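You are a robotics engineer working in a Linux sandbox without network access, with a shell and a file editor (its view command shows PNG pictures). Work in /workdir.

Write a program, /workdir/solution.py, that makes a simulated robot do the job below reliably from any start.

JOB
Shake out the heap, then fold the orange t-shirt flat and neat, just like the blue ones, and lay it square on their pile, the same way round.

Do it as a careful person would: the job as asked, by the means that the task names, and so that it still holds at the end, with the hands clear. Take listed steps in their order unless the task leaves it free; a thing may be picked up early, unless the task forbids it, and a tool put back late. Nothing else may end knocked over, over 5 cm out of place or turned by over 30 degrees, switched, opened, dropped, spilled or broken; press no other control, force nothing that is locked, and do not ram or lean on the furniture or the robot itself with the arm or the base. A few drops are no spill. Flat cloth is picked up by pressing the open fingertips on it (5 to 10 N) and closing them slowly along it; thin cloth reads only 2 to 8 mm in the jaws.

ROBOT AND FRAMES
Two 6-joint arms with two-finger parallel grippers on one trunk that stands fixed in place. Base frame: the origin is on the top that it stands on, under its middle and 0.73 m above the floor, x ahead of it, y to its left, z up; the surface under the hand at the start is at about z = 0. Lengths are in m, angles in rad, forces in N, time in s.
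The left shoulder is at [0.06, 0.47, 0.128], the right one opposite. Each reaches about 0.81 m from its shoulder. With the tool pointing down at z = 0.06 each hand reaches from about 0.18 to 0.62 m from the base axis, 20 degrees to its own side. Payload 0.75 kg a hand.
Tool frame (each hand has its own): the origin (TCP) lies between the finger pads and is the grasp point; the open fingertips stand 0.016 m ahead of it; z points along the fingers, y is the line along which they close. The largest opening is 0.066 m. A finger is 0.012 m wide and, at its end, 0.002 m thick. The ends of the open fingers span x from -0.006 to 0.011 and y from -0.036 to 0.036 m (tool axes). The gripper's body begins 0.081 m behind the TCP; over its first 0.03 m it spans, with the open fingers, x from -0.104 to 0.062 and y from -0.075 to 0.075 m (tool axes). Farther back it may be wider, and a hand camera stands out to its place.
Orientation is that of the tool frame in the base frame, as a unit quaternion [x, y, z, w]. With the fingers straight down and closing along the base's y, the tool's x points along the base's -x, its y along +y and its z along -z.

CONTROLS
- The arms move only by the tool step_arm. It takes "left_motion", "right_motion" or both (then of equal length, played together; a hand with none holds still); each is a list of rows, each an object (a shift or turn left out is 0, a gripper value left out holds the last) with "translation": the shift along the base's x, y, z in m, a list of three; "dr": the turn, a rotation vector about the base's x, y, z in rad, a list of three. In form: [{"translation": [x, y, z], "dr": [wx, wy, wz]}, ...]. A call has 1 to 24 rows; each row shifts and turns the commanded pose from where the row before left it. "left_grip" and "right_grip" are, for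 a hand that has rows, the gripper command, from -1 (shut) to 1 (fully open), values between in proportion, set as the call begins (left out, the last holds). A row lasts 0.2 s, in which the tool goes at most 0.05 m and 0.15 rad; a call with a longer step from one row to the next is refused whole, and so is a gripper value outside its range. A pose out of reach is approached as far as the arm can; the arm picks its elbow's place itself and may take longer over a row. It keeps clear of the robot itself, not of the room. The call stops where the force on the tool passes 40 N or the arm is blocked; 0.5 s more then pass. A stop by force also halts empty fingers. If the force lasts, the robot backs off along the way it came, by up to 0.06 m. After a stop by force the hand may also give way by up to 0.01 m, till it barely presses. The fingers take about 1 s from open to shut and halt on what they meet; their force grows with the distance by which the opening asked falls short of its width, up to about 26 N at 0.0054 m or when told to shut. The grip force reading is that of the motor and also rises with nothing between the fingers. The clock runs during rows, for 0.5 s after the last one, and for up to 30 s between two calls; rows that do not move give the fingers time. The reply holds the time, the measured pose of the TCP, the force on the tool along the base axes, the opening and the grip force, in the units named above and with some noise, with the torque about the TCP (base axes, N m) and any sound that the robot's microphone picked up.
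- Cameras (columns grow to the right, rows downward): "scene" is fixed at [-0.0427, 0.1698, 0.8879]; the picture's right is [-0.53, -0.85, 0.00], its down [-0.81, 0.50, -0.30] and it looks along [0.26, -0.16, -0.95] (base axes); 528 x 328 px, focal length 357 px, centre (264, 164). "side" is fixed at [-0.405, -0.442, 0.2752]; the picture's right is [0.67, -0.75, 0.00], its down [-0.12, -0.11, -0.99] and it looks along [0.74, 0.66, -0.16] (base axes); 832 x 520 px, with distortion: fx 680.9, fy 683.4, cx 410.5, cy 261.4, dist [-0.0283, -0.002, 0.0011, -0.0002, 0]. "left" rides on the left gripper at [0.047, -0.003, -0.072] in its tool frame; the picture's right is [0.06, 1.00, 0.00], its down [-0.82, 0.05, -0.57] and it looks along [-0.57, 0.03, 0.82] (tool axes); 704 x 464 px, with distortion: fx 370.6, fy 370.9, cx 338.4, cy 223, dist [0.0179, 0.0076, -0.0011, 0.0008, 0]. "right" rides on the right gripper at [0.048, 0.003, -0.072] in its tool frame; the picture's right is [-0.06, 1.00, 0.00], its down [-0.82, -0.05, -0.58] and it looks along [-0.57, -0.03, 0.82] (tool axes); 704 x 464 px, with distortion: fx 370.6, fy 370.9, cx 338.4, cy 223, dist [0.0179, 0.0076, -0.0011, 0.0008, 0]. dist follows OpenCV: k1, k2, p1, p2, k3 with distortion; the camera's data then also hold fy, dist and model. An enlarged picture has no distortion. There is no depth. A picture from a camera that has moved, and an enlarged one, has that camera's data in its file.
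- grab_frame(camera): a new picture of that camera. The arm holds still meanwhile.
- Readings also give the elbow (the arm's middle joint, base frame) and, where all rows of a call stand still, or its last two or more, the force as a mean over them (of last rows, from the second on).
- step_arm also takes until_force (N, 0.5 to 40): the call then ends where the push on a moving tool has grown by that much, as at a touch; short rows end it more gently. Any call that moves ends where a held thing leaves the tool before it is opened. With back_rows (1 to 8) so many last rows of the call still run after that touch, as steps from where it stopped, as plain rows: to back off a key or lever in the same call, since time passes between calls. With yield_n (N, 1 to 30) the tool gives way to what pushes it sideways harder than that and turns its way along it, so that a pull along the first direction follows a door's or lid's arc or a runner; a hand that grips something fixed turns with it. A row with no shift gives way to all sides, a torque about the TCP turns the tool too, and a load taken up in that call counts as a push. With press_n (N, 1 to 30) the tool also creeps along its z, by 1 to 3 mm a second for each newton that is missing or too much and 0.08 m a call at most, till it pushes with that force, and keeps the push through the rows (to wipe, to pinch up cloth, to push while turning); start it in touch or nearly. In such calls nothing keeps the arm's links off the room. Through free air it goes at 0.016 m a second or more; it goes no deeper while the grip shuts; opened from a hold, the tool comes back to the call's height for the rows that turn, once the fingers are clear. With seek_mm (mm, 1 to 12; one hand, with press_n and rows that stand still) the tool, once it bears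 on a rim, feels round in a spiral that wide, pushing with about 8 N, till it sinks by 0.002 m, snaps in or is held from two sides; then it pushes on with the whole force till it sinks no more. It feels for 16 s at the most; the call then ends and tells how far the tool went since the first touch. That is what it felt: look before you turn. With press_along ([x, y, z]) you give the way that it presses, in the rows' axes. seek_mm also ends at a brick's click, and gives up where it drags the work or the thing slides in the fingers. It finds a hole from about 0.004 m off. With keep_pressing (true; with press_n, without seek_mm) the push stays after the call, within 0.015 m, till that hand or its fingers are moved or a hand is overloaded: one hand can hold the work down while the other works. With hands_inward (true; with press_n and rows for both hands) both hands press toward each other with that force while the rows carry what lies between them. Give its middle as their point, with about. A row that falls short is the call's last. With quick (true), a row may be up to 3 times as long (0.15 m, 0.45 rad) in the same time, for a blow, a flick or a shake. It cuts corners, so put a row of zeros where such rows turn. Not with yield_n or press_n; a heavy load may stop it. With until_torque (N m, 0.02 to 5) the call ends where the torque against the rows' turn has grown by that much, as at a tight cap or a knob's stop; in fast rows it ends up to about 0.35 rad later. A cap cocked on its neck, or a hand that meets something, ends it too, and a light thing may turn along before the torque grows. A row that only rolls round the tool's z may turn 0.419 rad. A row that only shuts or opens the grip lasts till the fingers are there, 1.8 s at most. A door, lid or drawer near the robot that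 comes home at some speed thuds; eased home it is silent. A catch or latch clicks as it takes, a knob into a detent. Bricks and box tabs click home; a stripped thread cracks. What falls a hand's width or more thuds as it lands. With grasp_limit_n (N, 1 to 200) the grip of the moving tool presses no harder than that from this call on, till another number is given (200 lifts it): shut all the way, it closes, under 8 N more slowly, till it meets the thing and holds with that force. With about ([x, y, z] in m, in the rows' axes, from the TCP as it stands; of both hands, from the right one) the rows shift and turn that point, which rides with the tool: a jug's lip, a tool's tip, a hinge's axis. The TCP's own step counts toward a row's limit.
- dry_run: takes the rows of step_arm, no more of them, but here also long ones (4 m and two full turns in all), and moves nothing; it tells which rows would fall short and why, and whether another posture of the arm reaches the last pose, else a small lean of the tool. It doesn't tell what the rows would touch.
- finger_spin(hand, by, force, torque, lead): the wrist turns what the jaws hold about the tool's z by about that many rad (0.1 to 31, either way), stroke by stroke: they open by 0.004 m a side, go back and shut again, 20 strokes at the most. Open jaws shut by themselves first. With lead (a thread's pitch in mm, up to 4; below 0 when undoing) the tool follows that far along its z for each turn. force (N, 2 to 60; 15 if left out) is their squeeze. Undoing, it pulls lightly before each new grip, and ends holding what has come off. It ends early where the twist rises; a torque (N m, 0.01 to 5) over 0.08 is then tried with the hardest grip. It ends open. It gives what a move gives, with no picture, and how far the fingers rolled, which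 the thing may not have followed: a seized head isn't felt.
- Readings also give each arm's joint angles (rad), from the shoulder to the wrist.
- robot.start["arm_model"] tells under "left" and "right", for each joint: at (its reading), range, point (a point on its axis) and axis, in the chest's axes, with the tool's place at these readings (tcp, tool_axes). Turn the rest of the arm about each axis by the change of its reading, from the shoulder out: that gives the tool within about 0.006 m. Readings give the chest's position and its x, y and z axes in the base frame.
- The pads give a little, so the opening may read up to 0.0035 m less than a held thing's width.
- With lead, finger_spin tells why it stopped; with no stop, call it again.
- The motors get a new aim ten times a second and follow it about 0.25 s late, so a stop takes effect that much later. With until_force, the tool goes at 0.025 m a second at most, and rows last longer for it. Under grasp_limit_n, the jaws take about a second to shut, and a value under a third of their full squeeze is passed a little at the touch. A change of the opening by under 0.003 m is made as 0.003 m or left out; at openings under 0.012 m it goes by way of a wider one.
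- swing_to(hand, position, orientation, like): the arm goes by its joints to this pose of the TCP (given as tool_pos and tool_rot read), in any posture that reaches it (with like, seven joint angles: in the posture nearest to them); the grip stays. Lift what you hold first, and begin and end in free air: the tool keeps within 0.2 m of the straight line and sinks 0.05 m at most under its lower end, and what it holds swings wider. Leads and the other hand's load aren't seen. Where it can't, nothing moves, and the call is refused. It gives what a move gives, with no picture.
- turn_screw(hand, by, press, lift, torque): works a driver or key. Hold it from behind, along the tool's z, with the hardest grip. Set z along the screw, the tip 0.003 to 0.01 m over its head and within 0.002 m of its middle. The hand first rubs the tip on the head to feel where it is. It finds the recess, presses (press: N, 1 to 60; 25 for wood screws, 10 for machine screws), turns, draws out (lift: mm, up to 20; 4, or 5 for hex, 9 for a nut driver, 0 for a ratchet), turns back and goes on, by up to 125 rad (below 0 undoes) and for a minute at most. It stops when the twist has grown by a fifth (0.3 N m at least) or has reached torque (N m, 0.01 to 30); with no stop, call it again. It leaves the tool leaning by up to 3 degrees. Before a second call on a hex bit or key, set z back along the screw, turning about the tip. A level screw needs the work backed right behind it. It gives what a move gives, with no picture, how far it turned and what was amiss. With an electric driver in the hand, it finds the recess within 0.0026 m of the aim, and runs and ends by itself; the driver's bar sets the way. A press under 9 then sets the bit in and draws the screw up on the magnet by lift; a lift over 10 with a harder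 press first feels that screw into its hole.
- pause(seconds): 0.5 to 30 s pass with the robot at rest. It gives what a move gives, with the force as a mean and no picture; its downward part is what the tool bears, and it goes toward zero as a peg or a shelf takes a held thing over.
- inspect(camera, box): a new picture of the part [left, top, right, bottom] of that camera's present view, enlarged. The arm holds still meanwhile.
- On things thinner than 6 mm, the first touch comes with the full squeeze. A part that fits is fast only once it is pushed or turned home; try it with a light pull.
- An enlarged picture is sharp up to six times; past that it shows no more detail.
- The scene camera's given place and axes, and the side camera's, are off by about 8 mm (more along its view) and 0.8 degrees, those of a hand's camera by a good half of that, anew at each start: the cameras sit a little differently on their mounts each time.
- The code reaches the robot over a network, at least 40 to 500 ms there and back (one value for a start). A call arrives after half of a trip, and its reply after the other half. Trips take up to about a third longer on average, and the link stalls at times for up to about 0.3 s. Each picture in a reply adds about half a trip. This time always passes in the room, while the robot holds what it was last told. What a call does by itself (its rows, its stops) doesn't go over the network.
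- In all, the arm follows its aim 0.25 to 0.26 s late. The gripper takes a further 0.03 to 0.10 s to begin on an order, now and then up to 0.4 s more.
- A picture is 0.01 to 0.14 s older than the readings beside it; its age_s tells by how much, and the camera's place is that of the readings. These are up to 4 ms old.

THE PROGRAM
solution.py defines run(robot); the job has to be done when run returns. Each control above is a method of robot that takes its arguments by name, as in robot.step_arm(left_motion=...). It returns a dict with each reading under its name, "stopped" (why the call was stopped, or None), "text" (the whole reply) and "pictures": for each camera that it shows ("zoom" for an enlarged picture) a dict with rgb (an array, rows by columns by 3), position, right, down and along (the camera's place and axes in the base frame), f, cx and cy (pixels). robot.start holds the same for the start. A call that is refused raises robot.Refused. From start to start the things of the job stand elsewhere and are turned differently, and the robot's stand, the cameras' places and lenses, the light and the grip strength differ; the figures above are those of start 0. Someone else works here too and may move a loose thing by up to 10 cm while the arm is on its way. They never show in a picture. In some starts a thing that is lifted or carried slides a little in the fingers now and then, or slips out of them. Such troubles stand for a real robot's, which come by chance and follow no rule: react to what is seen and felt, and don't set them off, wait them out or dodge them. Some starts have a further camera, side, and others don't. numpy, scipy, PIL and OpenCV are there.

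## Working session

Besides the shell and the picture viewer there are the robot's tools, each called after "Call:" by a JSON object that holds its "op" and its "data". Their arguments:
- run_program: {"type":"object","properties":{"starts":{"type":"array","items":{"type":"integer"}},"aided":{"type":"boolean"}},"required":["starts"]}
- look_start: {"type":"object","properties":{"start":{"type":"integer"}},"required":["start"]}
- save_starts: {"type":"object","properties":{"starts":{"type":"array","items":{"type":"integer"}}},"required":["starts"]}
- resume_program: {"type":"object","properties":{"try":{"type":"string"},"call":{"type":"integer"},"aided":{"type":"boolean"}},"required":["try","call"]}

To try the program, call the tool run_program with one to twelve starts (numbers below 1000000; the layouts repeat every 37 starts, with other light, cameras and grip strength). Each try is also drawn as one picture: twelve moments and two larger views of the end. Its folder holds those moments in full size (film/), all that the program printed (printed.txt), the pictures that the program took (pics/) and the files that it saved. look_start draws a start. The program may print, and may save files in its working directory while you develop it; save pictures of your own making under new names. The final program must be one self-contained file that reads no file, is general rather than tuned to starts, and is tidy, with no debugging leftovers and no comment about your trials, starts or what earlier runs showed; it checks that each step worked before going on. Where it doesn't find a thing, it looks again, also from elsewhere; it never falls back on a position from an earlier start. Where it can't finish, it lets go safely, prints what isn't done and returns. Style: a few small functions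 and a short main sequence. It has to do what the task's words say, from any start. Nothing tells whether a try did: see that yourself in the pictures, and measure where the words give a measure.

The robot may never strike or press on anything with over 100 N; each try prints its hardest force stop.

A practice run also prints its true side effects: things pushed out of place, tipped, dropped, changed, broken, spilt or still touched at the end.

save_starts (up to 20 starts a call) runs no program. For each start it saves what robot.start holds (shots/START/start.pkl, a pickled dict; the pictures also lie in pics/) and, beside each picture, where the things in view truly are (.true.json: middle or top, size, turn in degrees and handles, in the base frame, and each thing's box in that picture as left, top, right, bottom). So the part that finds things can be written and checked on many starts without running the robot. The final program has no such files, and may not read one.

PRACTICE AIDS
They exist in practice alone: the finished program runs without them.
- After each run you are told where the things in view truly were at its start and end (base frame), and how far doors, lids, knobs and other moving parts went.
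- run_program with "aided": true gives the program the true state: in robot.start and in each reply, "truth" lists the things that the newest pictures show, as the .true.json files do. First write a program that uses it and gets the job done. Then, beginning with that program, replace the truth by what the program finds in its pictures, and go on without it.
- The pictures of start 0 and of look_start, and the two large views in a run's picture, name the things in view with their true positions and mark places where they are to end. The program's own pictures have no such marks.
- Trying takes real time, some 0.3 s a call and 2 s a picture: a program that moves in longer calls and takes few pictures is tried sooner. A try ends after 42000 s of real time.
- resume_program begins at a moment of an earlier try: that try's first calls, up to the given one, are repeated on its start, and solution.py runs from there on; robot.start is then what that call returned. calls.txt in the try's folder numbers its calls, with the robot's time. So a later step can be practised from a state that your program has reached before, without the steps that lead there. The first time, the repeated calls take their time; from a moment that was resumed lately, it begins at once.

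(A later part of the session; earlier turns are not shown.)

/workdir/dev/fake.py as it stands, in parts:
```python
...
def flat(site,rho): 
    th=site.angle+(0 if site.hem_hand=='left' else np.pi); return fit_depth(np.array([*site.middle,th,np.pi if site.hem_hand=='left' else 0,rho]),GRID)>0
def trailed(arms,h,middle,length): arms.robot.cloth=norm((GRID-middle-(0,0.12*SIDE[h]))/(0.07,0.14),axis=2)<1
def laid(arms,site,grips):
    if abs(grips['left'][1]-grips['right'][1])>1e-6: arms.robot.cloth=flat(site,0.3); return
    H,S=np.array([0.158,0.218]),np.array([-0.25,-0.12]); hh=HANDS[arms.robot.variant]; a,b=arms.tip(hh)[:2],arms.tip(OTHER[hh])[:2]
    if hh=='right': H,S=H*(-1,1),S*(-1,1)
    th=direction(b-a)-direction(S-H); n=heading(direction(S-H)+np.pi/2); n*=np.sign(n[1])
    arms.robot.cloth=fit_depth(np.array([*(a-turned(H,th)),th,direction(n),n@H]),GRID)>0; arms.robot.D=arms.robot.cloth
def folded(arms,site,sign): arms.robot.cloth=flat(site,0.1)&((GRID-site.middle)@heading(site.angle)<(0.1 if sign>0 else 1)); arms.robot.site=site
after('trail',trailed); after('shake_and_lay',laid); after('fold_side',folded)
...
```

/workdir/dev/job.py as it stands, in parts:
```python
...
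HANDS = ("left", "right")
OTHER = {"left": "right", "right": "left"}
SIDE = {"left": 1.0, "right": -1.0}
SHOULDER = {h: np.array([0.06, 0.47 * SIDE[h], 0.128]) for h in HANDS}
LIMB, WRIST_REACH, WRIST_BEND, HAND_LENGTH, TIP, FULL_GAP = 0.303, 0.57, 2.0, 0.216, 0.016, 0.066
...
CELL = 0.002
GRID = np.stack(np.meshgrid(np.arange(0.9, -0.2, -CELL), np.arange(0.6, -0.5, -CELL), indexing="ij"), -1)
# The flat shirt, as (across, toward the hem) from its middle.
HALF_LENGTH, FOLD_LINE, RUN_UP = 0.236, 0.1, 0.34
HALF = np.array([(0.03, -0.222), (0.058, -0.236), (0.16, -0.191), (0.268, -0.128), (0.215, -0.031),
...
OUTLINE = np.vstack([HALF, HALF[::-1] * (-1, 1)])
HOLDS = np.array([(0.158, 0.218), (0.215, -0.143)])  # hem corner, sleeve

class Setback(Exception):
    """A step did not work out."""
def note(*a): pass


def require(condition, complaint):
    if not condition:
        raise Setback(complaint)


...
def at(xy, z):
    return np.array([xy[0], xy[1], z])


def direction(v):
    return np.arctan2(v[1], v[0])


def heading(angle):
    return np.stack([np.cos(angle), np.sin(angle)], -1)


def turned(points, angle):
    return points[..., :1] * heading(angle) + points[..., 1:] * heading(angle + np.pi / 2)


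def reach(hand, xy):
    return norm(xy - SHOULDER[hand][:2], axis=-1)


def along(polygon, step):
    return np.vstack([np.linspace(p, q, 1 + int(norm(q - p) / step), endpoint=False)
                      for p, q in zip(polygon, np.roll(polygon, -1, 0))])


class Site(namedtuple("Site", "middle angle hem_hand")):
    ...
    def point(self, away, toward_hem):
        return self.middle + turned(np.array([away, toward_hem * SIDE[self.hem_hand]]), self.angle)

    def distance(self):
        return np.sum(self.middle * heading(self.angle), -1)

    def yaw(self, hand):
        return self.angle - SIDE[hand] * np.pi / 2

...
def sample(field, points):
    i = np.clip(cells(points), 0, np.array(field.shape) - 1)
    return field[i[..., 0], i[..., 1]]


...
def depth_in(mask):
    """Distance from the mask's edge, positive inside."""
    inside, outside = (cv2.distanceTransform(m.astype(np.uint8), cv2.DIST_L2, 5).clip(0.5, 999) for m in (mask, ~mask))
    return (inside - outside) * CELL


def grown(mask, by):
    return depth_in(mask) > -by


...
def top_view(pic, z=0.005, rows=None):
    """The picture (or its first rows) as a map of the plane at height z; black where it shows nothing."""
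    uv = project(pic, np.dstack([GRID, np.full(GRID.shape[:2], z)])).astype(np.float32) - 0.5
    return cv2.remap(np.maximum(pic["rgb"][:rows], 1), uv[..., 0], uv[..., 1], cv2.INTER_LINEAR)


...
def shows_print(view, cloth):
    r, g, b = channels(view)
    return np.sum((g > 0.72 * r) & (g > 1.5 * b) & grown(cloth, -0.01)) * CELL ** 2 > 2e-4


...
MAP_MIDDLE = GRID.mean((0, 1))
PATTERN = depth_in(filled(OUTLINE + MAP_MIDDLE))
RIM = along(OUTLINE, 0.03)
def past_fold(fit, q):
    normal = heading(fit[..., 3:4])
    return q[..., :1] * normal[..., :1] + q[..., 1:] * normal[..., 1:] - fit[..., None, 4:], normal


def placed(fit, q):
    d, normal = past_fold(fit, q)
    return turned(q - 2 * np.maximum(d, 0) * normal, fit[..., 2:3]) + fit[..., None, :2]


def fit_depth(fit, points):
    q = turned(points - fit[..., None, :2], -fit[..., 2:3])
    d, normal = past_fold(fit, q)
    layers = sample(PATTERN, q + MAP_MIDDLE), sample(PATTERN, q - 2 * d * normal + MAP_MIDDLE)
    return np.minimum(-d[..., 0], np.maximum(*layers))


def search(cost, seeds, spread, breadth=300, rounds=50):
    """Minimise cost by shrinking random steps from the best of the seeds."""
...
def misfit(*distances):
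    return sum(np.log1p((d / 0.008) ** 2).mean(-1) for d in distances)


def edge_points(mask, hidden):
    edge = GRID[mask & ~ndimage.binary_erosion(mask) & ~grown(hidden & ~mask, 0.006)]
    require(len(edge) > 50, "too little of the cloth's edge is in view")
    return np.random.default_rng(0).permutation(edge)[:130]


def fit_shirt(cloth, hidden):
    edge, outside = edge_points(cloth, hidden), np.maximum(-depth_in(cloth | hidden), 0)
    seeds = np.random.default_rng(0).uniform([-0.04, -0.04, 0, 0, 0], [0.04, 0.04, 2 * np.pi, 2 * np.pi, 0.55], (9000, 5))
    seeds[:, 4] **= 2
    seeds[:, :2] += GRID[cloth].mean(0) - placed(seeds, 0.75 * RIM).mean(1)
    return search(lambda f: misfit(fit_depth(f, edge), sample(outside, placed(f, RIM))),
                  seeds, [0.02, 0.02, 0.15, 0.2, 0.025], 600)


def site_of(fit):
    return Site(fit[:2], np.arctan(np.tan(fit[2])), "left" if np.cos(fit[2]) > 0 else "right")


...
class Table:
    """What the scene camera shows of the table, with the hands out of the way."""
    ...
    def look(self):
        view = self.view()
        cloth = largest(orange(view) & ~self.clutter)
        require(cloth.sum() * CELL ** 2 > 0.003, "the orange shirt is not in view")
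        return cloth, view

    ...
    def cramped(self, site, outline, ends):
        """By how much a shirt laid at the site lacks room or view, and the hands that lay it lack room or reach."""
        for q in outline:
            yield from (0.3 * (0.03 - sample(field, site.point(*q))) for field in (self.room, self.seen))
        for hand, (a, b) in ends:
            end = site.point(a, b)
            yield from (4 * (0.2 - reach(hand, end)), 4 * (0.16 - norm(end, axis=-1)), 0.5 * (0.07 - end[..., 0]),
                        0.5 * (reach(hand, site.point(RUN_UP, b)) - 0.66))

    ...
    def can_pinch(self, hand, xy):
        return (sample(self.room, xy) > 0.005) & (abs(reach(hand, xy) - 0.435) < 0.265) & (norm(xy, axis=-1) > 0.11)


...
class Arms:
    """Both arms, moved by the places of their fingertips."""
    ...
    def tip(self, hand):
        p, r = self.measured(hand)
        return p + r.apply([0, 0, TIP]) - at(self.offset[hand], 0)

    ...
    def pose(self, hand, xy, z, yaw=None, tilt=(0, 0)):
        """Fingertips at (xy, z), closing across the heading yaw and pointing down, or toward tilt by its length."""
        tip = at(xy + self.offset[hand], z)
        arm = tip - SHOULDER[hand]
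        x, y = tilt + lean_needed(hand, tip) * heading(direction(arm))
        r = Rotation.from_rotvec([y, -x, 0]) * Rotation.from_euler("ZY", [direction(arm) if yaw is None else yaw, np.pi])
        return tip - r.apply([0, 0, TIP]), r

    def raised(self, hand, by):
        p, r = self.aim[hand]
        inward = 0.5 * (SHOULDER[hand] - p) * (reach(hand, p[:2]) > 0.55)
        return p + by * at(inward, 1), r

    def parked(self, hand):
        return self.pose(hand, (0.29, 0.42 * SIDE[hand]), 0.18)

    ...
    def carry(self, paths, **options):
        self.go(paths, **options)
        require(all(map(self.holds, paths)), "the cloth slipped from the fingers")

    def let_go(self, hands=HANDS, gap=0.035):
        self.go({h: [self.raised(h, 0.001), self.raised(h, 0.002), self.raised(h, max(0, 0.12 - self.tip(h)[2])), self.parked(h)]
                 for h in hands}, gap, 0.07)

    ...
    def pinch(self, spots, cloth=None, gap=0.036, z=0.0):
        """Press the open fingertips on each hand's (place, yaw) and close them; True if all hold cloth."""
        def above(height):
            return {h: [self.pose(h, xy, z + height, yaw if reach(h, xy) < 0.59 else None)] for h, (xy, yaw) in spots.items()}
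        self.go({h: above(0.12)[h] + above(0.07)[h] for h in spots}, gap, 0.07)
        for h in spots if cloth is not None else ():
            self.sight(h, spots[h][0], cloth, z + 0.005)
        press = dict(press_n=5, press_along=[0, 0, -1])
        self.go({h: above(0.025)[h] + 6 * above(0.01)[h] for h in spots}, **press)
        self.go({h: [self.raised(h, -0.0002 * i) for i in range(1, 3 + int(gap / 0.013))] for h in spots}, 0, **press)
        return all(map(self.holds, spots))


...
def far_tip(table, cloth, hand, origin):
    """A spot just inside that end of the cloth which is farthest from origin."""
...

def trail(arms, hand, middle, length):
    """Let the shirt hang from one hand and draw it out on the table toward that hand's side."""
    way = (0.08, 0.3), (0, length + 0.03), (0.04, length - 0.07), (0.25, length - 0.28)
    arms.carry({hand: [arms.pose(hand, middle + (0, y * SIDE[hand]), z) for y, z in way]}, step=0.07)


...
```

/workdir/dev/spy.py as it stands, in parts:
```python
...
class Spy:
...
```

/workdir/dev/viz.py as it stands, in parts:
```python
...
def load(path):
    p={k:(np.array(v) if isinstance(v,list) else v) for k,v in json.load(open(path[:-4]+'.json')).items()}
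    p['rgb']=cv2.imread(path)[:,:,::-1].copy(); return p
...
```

View /workdir/pics/m0.png

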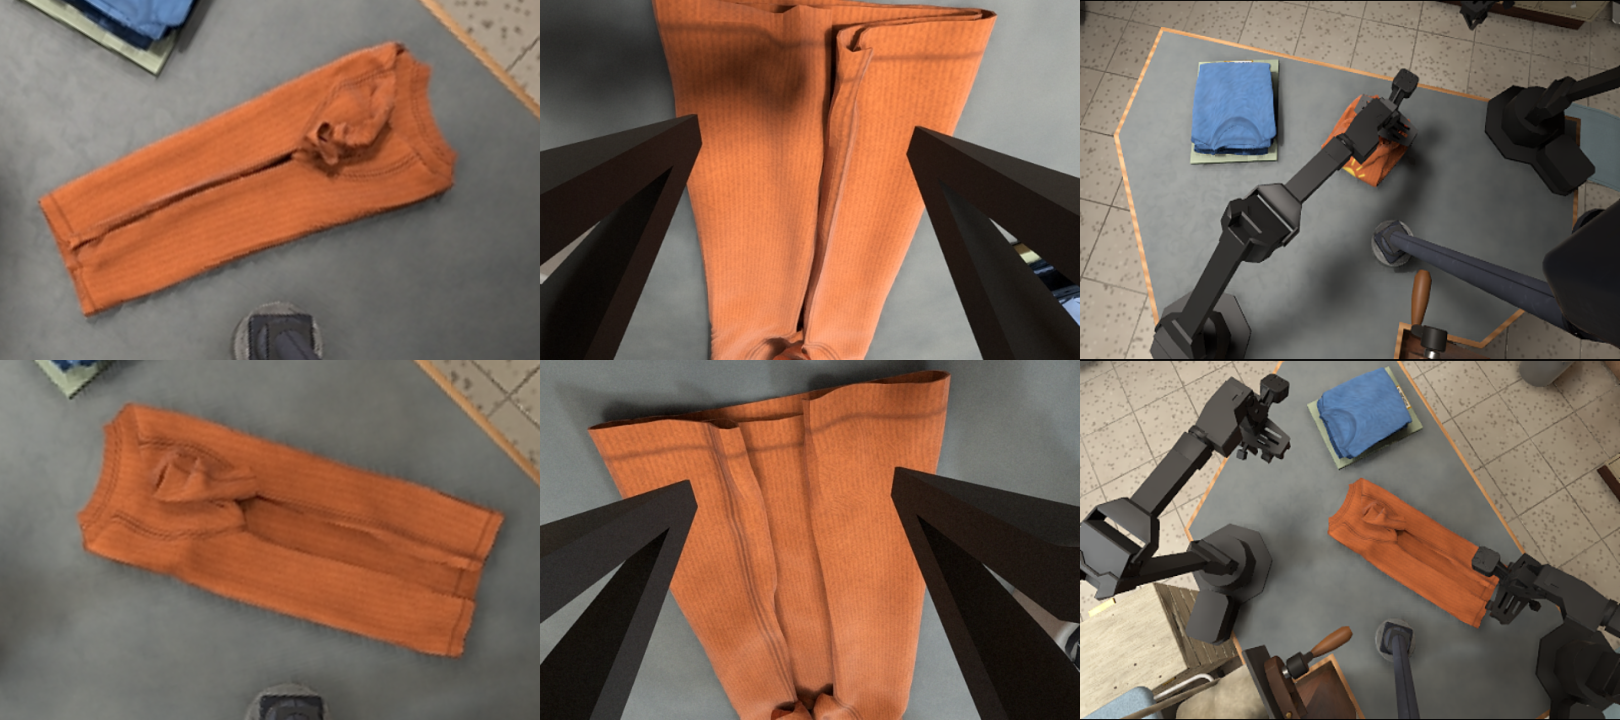

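```bash
cd /workdir && python3 - <<'E'
s=open('dev/job.py').read()
s=s.replace("HALF_LENGTH, FOLD_LINE, RUN_UP = 0.236, 0.1, 0.34","HALF_LENGTH, RUN_UP = 0.236, 0.34")
s=s.replace("HOLDS = np.array([(0.158, 0.218), (0.215, -0.143)])  # hem corner, sleeve","HOLDS = np.array([(0.16, 0.22), (0.246, -0.122)])  # hem corner, sleeve tip")
s=s.replace('''    def distance(self):''','''    def local(self, xy):
        return turned(xy - self.middle, -self.angle) * (1, SIDE[self.hem_hand])

    def distance(self):''')
s=s.replace('''        p, r = self.aim[hand]
        inward = 0.5 * (SHOULDER[hand] - p) * (reach(hand, p[:2]) > 0.55)
        return p + by * at(inward, 1), r
''','''        p, r = self.aim[hand]
        return p - r.apply([0, 0, by]), r
''').replace("def raised","def withdrawn").replace(".raised(",".withdrawn(")
s=s.replace("self.withdrawn(h, max(0, 0.12 - self.tip(h)[2])), self.parked(h)]\n                 for h in hands}, gap, 0.07)","self.withdrawn(h, max(0, 0.1 - self.tip(h)[2])), self.parked(h)]\n                 for h in hands}, gap, 0.09)")
s=s.replace("4 * (0.16 - norm(end, axis=-1)), 0.5 * (0.07 - end[..., 0]),","4 * (0.15 - norm(end, axis=-1)), 0.4 * (0.05 - end[..., 0]),")
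s=s.replace('''        self.go({h: above(0.025)[h] + 6 * above(0.01)[h] for h in spots}, **press)
        self.go({h: [self.withdrawn(h, -0.0002 * i) for i in range(1, 3 + int(gap / 0.013))] for h in spots}, 0, **press)
''','''        self.go({h: above(0.025)[h] + 5 * above(0.01)[h] for h in spots}, keep_pressing=True, **press)
        self.go({h: [self.withdrawn(h, 0.0004 * i) for i in range(1, 3 + int(gap / 0.013))] for h in spots}, 0)
''')
s=s.replace('''def fit_shirt(cloth, hidden):
    edge, outside = edge_points(cloth, hidden), np.maximum(-depth_in(cloth | hidden), 0)
''','''def fit_shirt(cloth, hidden, site=None, fold=1.0):
    """The best fit to the cloth's silhouette; given a site, that of a shirt lying about there, its near side folded at fold."""
    edge, outside = edge_points(cloth, hidden), np.maximum(-depth_in(cloth | hidden), 0)

    def cost(fit):
        return misfit(fit_depth(fit, edge), sample(outside, placed(fit, RIM)))
    if site:
        flip = np.pi * (site.hem_hand == "right")
        guess = [*site.middle, site.angle + flip, np.pi - flip, fold]
        return search(cost, np.tile(guess, (60, 1)), [0.02, 0.02, 0.08, 0.06, 0.012], 60)
''').replace('''    return search(lambda f: misfit(fit_depth(f, edge), sample(outside, placed(f, RIM))),
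                  seeds, [0.02, 0.02, 0.15, 0.2, 0.025], 600)''','''    return search(cost, seeds, [0.02, 0.02, 0.15, 0.2, 0.025], 600)''')
s=s[:s.index('def trail(')]+'''def trail(arms, hand, x, length):
    """Let the shirt hang from one hand and draw it out on the table toward that hand's side."""
    y = min(length - 0.33, 0.06)
    way = (-0.08, 0.3), (y, length + 0.03), (y - 0.05, length - 0.05), (-0.2, 0.15), (0.2 - length if length < 0.5 else -0.33, 0.13)
    arms.carry({hand: [arms.pose(hand, (x + 0.04 * (y < -0.3), -y * SIDE[hand]), z) for y, z in way]}, step=0.07)


def take_far_tip(arms, table, hand, origin):
    for _ in range(3):
        cloth, _ = table.look()
        spot = far_tip(table, cloth, hand, origin)
        note("tip", spot)
        require(norm(spot - arms.tip(OTHER[hand])[:2]) > 0.25, "the shirt hangs bunched up")
        if arms.pinch({hand: (spot, None)}, cloth, 0.04):
            return
        arms.let_go([hand])
    raise Setback("the end of the shirt could not be picked up")


def lean_back(xy):
    """A tilt that keeps the wrist out in front while the fingertips come close to the robot."""
    return np.clip((xy[0] - 0.1) / HAND_LENGTH, -0.45, 0), 0


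def shake_and_lay(arms, ends, far_end, angle):
    """Shake the shirt and draw it onto the table against the heading angle, from far_end to the hands' ends."""
    away = heading(angle)
    drops = {h: (far_end - ends[h]) @ away for h in HANDS}

    def hanging(h, ahead, above):
        return at(ends[h] + (drops[h] + ahead) * away, drops[h] + above)

    def lead(way, step):
        arms.carry({h: [arms.pose(h, p[:2], p[2], angle - SIDE[h] * np.pi / 2, lean_back(p)) for p in way(h)] for h in HANDS}, step=step)
    run_up = max(a for a in np.arange(-0.2, 0.11, 0.01) if a == -0.2 or all(norm(hanging(h, a, 0.04) - SHOULDER[h]) < 0.75 for h in HANDS))
    lead(lambda h: [hanging(h, run_up - 0.16, 0.06)], 0.07)
    lead(lambda h: [hanging(h, run_up - 0.09 - 0.08 * (i % 2), 0.09 - 0.05 * (i % 2)) for i in range(5)], 0.13)
    lead(lambda h: [hanging(h, run_up, 0.04), hanging(h, run_up, 0.02), at(ends[h] + 0.05 * away, 0.06), at(ends[h], 0.03)], 0.049)


def put_down(arms):
    middle = (arms.tip("left") + arms.tip("right")) / 2
    arms.go({h: [(arms.aim[h][0] + at(0.05 * (middle - arms.tip(h)), -0.018), arms.aim[h][1])] for h in HANDS})
    arms.let_go()


def shake_out(arms, table, cloth):
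    """Go hand over hand to two far ends of the shirt, shake it between them and lay it down."""
    site = table.shaking_site
    x = np.clip(site.middle[0] - 0.02, 0.17, 0.21)
    spot = GRID.reshape(-1, 2)[np.argmax(depth_in(cloth) * table.can_pinch("right", GRID))]
    heights = (0.05, 0) if cloth.sum() * CELL ** 2 < 0.04 else (0, 0)
    require(any(arms.pinch({"right": (spot, None)}, gap=0.04, z=z) for z in heights), "the heap could not be picked up")
    trail(arms, "right", x, 0.38)
    arms.let_go(["right"])
    take_far_tip(arms, table, "right", (x, -0.4))
    trail(arms, "right", x, 0.53)
    take_far_tip(arms, table, "left", (x, -0.4))
    apart = arms.tip("right") - arms.tip("left")
    span = min(0.52, norm(apart[:2]) + 0.45 * apart[2])
    note("span", round(span, 3))
    shake_and_lay(arms, {h: site.point(-0.11, SIDE[h] * span / 2) for h in HANDS}, site.point(0.24, 0), site.angle)
    put_down(arms)


def open_side(table, cloth, fit, sides=(1, -1)):
    """Spots for both hands, first the hem corner and then the sleeve tip of the side that lies most open, or None."""
    depth, points, choices = depth_in(cloth), GRID[cloth], []
    for holds in (HOLDS * (s, 1) for s in sides):
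        d, normal = past_fold(fit, holds)
        doubled = np.sum(abs(d[:, 0]) * (sample(PATTERN, holds - 2 * d * normal + MAP_MIDDLE) > -0.01))
        buried = sum(abs(sample(depth, placed(fit, RIM[norm(RIM - q, axis=1) < 0.06]))).mean() for q in holds)
        for hands in (HANDS, HANDS[::-1]):
            misses = [norm(points - p, axis=1) + 2 * abs(depth[cloth] - 0.013) + ~table.can_pinch(h, points)
                      for h, p in zip(hands, placed(fit, holds))]
            spots = points[np.argmin(misses, 1)]
            flaw = doubled + buried + np.min(misses, 1).sum() + 0.3 * max(0, max(map(reach, hands, spots)) - 0.55)
            note("side", hands[0], np.round([doubled, buried, flaw], 3), np.round(spots, 3).tolist())
            if flaw < 0.2 and norm(spots[0] - spots[1]) > 0.26:
                choices.append((flaw, {h: (p, direction(q - p)) for h, p, q in zip(hands, spots, spots[::-1])}))
    return min(choices, key=lambda c: c[0])[1] if choices else None


def take_side(arms, table, site=None, fold=1.0):
    """Pinch the hem corner and sleeve of one side (given a site, the far one). Returns the hem's hand and the fit."""
    for _ in range(3):
        cloth, _ = table.look()
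        if cloth.sum() * CELL ** 2 < 0.07:
            break
        fit, cost = fit_shirt(cloth, ~table.free, site, fold)
        note("fit", fit.round(3).tolist(), round(cost, 2), "area", round(cloth.sum() * CELL ** 2, 3))
        cloth = cloth | (fit_depth(fit, GRID) > 0) & (table.seen < 0.006)
        spots = open_side(table, cloth, fit, [SIDE[site.hem_hand]] if site else (1, -1))
        if cost > 1.7 or not spots:
            break
        if arms.pinch(spots, cloth):
            return next(iter(spots)), fit
        arms.let_go()
    return None, None


def lay_sideways(arms, table, site):
    """Lay the shirt, held by one side, at the site. Returns where it lies, and whether flat on its front."""
    holds = np.array([site.point(0.02 - a, b) for a, b in HOLDS])
    squeeze = min(1, (norm(arms.tip("left") - arms.tip("right")) + 0.005) / norm(holds[0] - holds[1]))
    ends = {h: holds.mean(0) + squeeze * (p - holds.mean(0)) for (h, _), p in zip(site.holds(), holds)}
    for slant in (0.13, 0.25):
        shake_and_lay(arms, ends, site.point(0.265, -0.128), site.angle - slant * SIDE[site.hem_hand])
        cloth, view = table.look()
        hidden = ~table.free | (view.max(2) < 0.6 * np.median(view[table.free & ~cloth]))
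        fit, cost = fit_shirt(cloth, grown(hidden, 0.006) | (site.local(GRID)[..., 0] < -0.1), site)
        short = -sample(depth_in(cloth | grown(hidden, 0.006)), placed(fit, RIM[(RIM[:, 0] > -0.08) & (RIM[:, 0] < 0.2)])).min()
        note("laid", fit.round(3).tolist(), round(cost, 2), "short", round(short, 3), "print", shows_print(view, cloth), "squeeze", squeeze)
        if shows_print(view, cloth) or cost > 1.3:
            return site_of(fit) if cost < 1.7 else None, False
        if short < 0.022:
            return site_of(fit), True
    return site_of(fit), False


def spread_face_down(arms, table):
    """Get the shirt flat on its front, its near side still in the hands."""
    site = None
    for _ in range(7):
        hem_hand, _ = take_side(arms, table, site)
        if not hem_hand:
            site = shake_out(arms, table, table.look()[0])
            continue
        site, ready = lay_sideways(arms, table, table.sites[hem_hand])
        if ready:
            return site
        put_down(arms)
    raise Setback("the shirt would not lie flat")


# ---------------------------------------------------------------- folding

def fold_line(b):
    """Half the folded width; a little less toward the hem, so that one pinch there takes both sides along."""
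    return 0.102 - 0.042 * b


def fold_side(arms, site, sign, wider=lambda b: 0):
    """Turn the held side of the shirt (the far one if sign is 1) over onto its middle."""
    paths = {}
    for h in HANDS:
        a, b = site.local(arms.tip(h)[:2])
        line = fold_line(b) + wider(b)
        flap = max(0.035, abs(a) - line + (0.02 if sign < 0 else 0))
        note("flap", h, np.round([a, b, line, flap], 3))
        paths[h] = []
        for t in np.linspace(0, np.pi, 6)[1:]:
            xy = site.point(sign * (line + (flap - 0.015) * np.cos(t)), b)
            tilt = sign * max(0.19 * t, sign * lean_back(xy)[0]) * heading(site.angle)
            paths[h].append(arms.pose(h, xy, 0.016 + 0.6 * flap * np.sin(t), site.yaw(h), tilt))
    arms.carry(paths, step=0.045)
    arms.let_go()


def fold_sides(arms, table, site):
    fold_side(arms, site, -1)
    hem_hand, fit = take_side(arms, table, site, fold_line(0))
    require(hem_hand, "the far side of the shirt could not be picked up")
    site = site_of(fit)
    fold_side(arms, site, 1, lambda b: 0.7 * (fold_line(b) - (fit[4] - b * np.sin(fit[3])) / abs(np.cos(fit[3]))))
    return site


def fold_in_half(arms, table, site):
    hand, (cloth, _) = site.hem_hand, table.look()
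    strip = site.local(GRID[cloth])
    hem = strip[strip[:, 1] > HALF_LENGTH - 0.05, 0].mean()
    require(arms.pinch({hand: (site.point(hem, HALF_LENGTH - 0.02), site.yaw(hand))}, cloth, FULL_GAP), "the hem could not be picked up")
    arms.carry({hand: [arms.pose(hand, site.point(hem, 0.022 + 0.194 * np.cos(t)), 0.022 + 0.13 * np.sin(t), site.yaw(hand))
                       for t in np.linspace(0, np.pi, 9)[1:]]})
    arms.let_go([hand], FULL_GAP)


def main(robot):
    arms = Arms(robot)
    arms.go({h: [arms.pose(h, (0.3, 0.52 * SIDE[h]), 0.24)] for h in HANDS})
    table = Table(robot)
    for _ in range(2):
        try:
            site = fold_sides(arms, table, spread_face_down(arms, table))
            fold_in_half(arms, table, site)
            table.look()
            return
        except Setback as e:
            note("SETBACK", e)
            arms.let_go()
'''
open('dev/job.py','w').write(s)
s=open('dev/fake.py').read()
s=s.replace("def laid(arms,site,grips):\n    if abs(grips['left'][1]-grips['right'][1])>1e-6: arms.robot.cloth=flat(site,0.3); return","def laid(arms,ends,far,angle):\n    fr=sys._getframe(2)\n    if fr.f_code.co_name=='lay_sideways': arms.robot.cloth=flat(fr.f_locals['site'],0.3); return")
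s=s.replace("norm((GRID-middle-(0,0.12*SIDE[h]))/(0.07,0.14),axis=2)<1","norm((GRID-(middle,-0.08))/(0.07,0.43*length),axis=2)<1").replace("def folded(arms,site,sign)","def folded(arms,site,sign,w=0)")
open('dev/fake.py','w').write(s)
E
cat > dev/resume.py <<'E'
import glob, traceback, viz, job
from spy import Spy
def resumed(fn, run):
    def go(robot):
        robot=Spy(robot); job.note=robot.note
        try:
            view=job.Table.view; job.Table.view=lambda s: job.top_view(viz.load(f'/workdir/runs/{run}/pics/002_scene.png'))
            table=job.Table(robot); job.Table.view=view
            fn(robot,job.Arms(robot),table)
        except Exception: robot.note('EXC',traceback.format_exc()[-500:]); print('EXC')
    return go
E
cat > solution.py <<'E'
import sys; sys.path.insert(0,'/workdir/dev')
from job import *
from resume import resumed
def f(robot,arms,table):
    site = fold_sides(arms, table, spread_face_down(arms, table))
    fold_in_half(arms, table, site); robot.note(site)
    table.look()
run=resumed(f,'008_start0')
E
python3 dev/fake.py 22l 22r 0l 9l 9r | cut -c1-420
```

```text
22l t 56.1 cpu 3 ['site left [ 0.212  0.023 -0.   ] 0.0', 'site left [0.209 0.006 0.157] 0.7', 'SETBACK the cloth is not where it was seen', 'SETBACK the cloth is not where it was seen'] 0 []
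22r t 92.0 cpu 3 ['site right [ 0.208  0.012 -0.233] 1.3'] 0 []
0l t 92.0 cpu 3 ['site left [ 0.217 -0.034 -0.04 ] 0.0', 'site left [0.205 0.007 0.172] 1.2'] 0 []
9l t 93.2 cpu 3 ['site left [ 0.173 -0.061 -0.197] 0.6', 'site left [ 0.205 -0.009  0.23 ] 8.4'] 0 []
9r t 93.2 cpu 3 ['site right [0.175 0.089 0.422] 32.1'] 0 []
```

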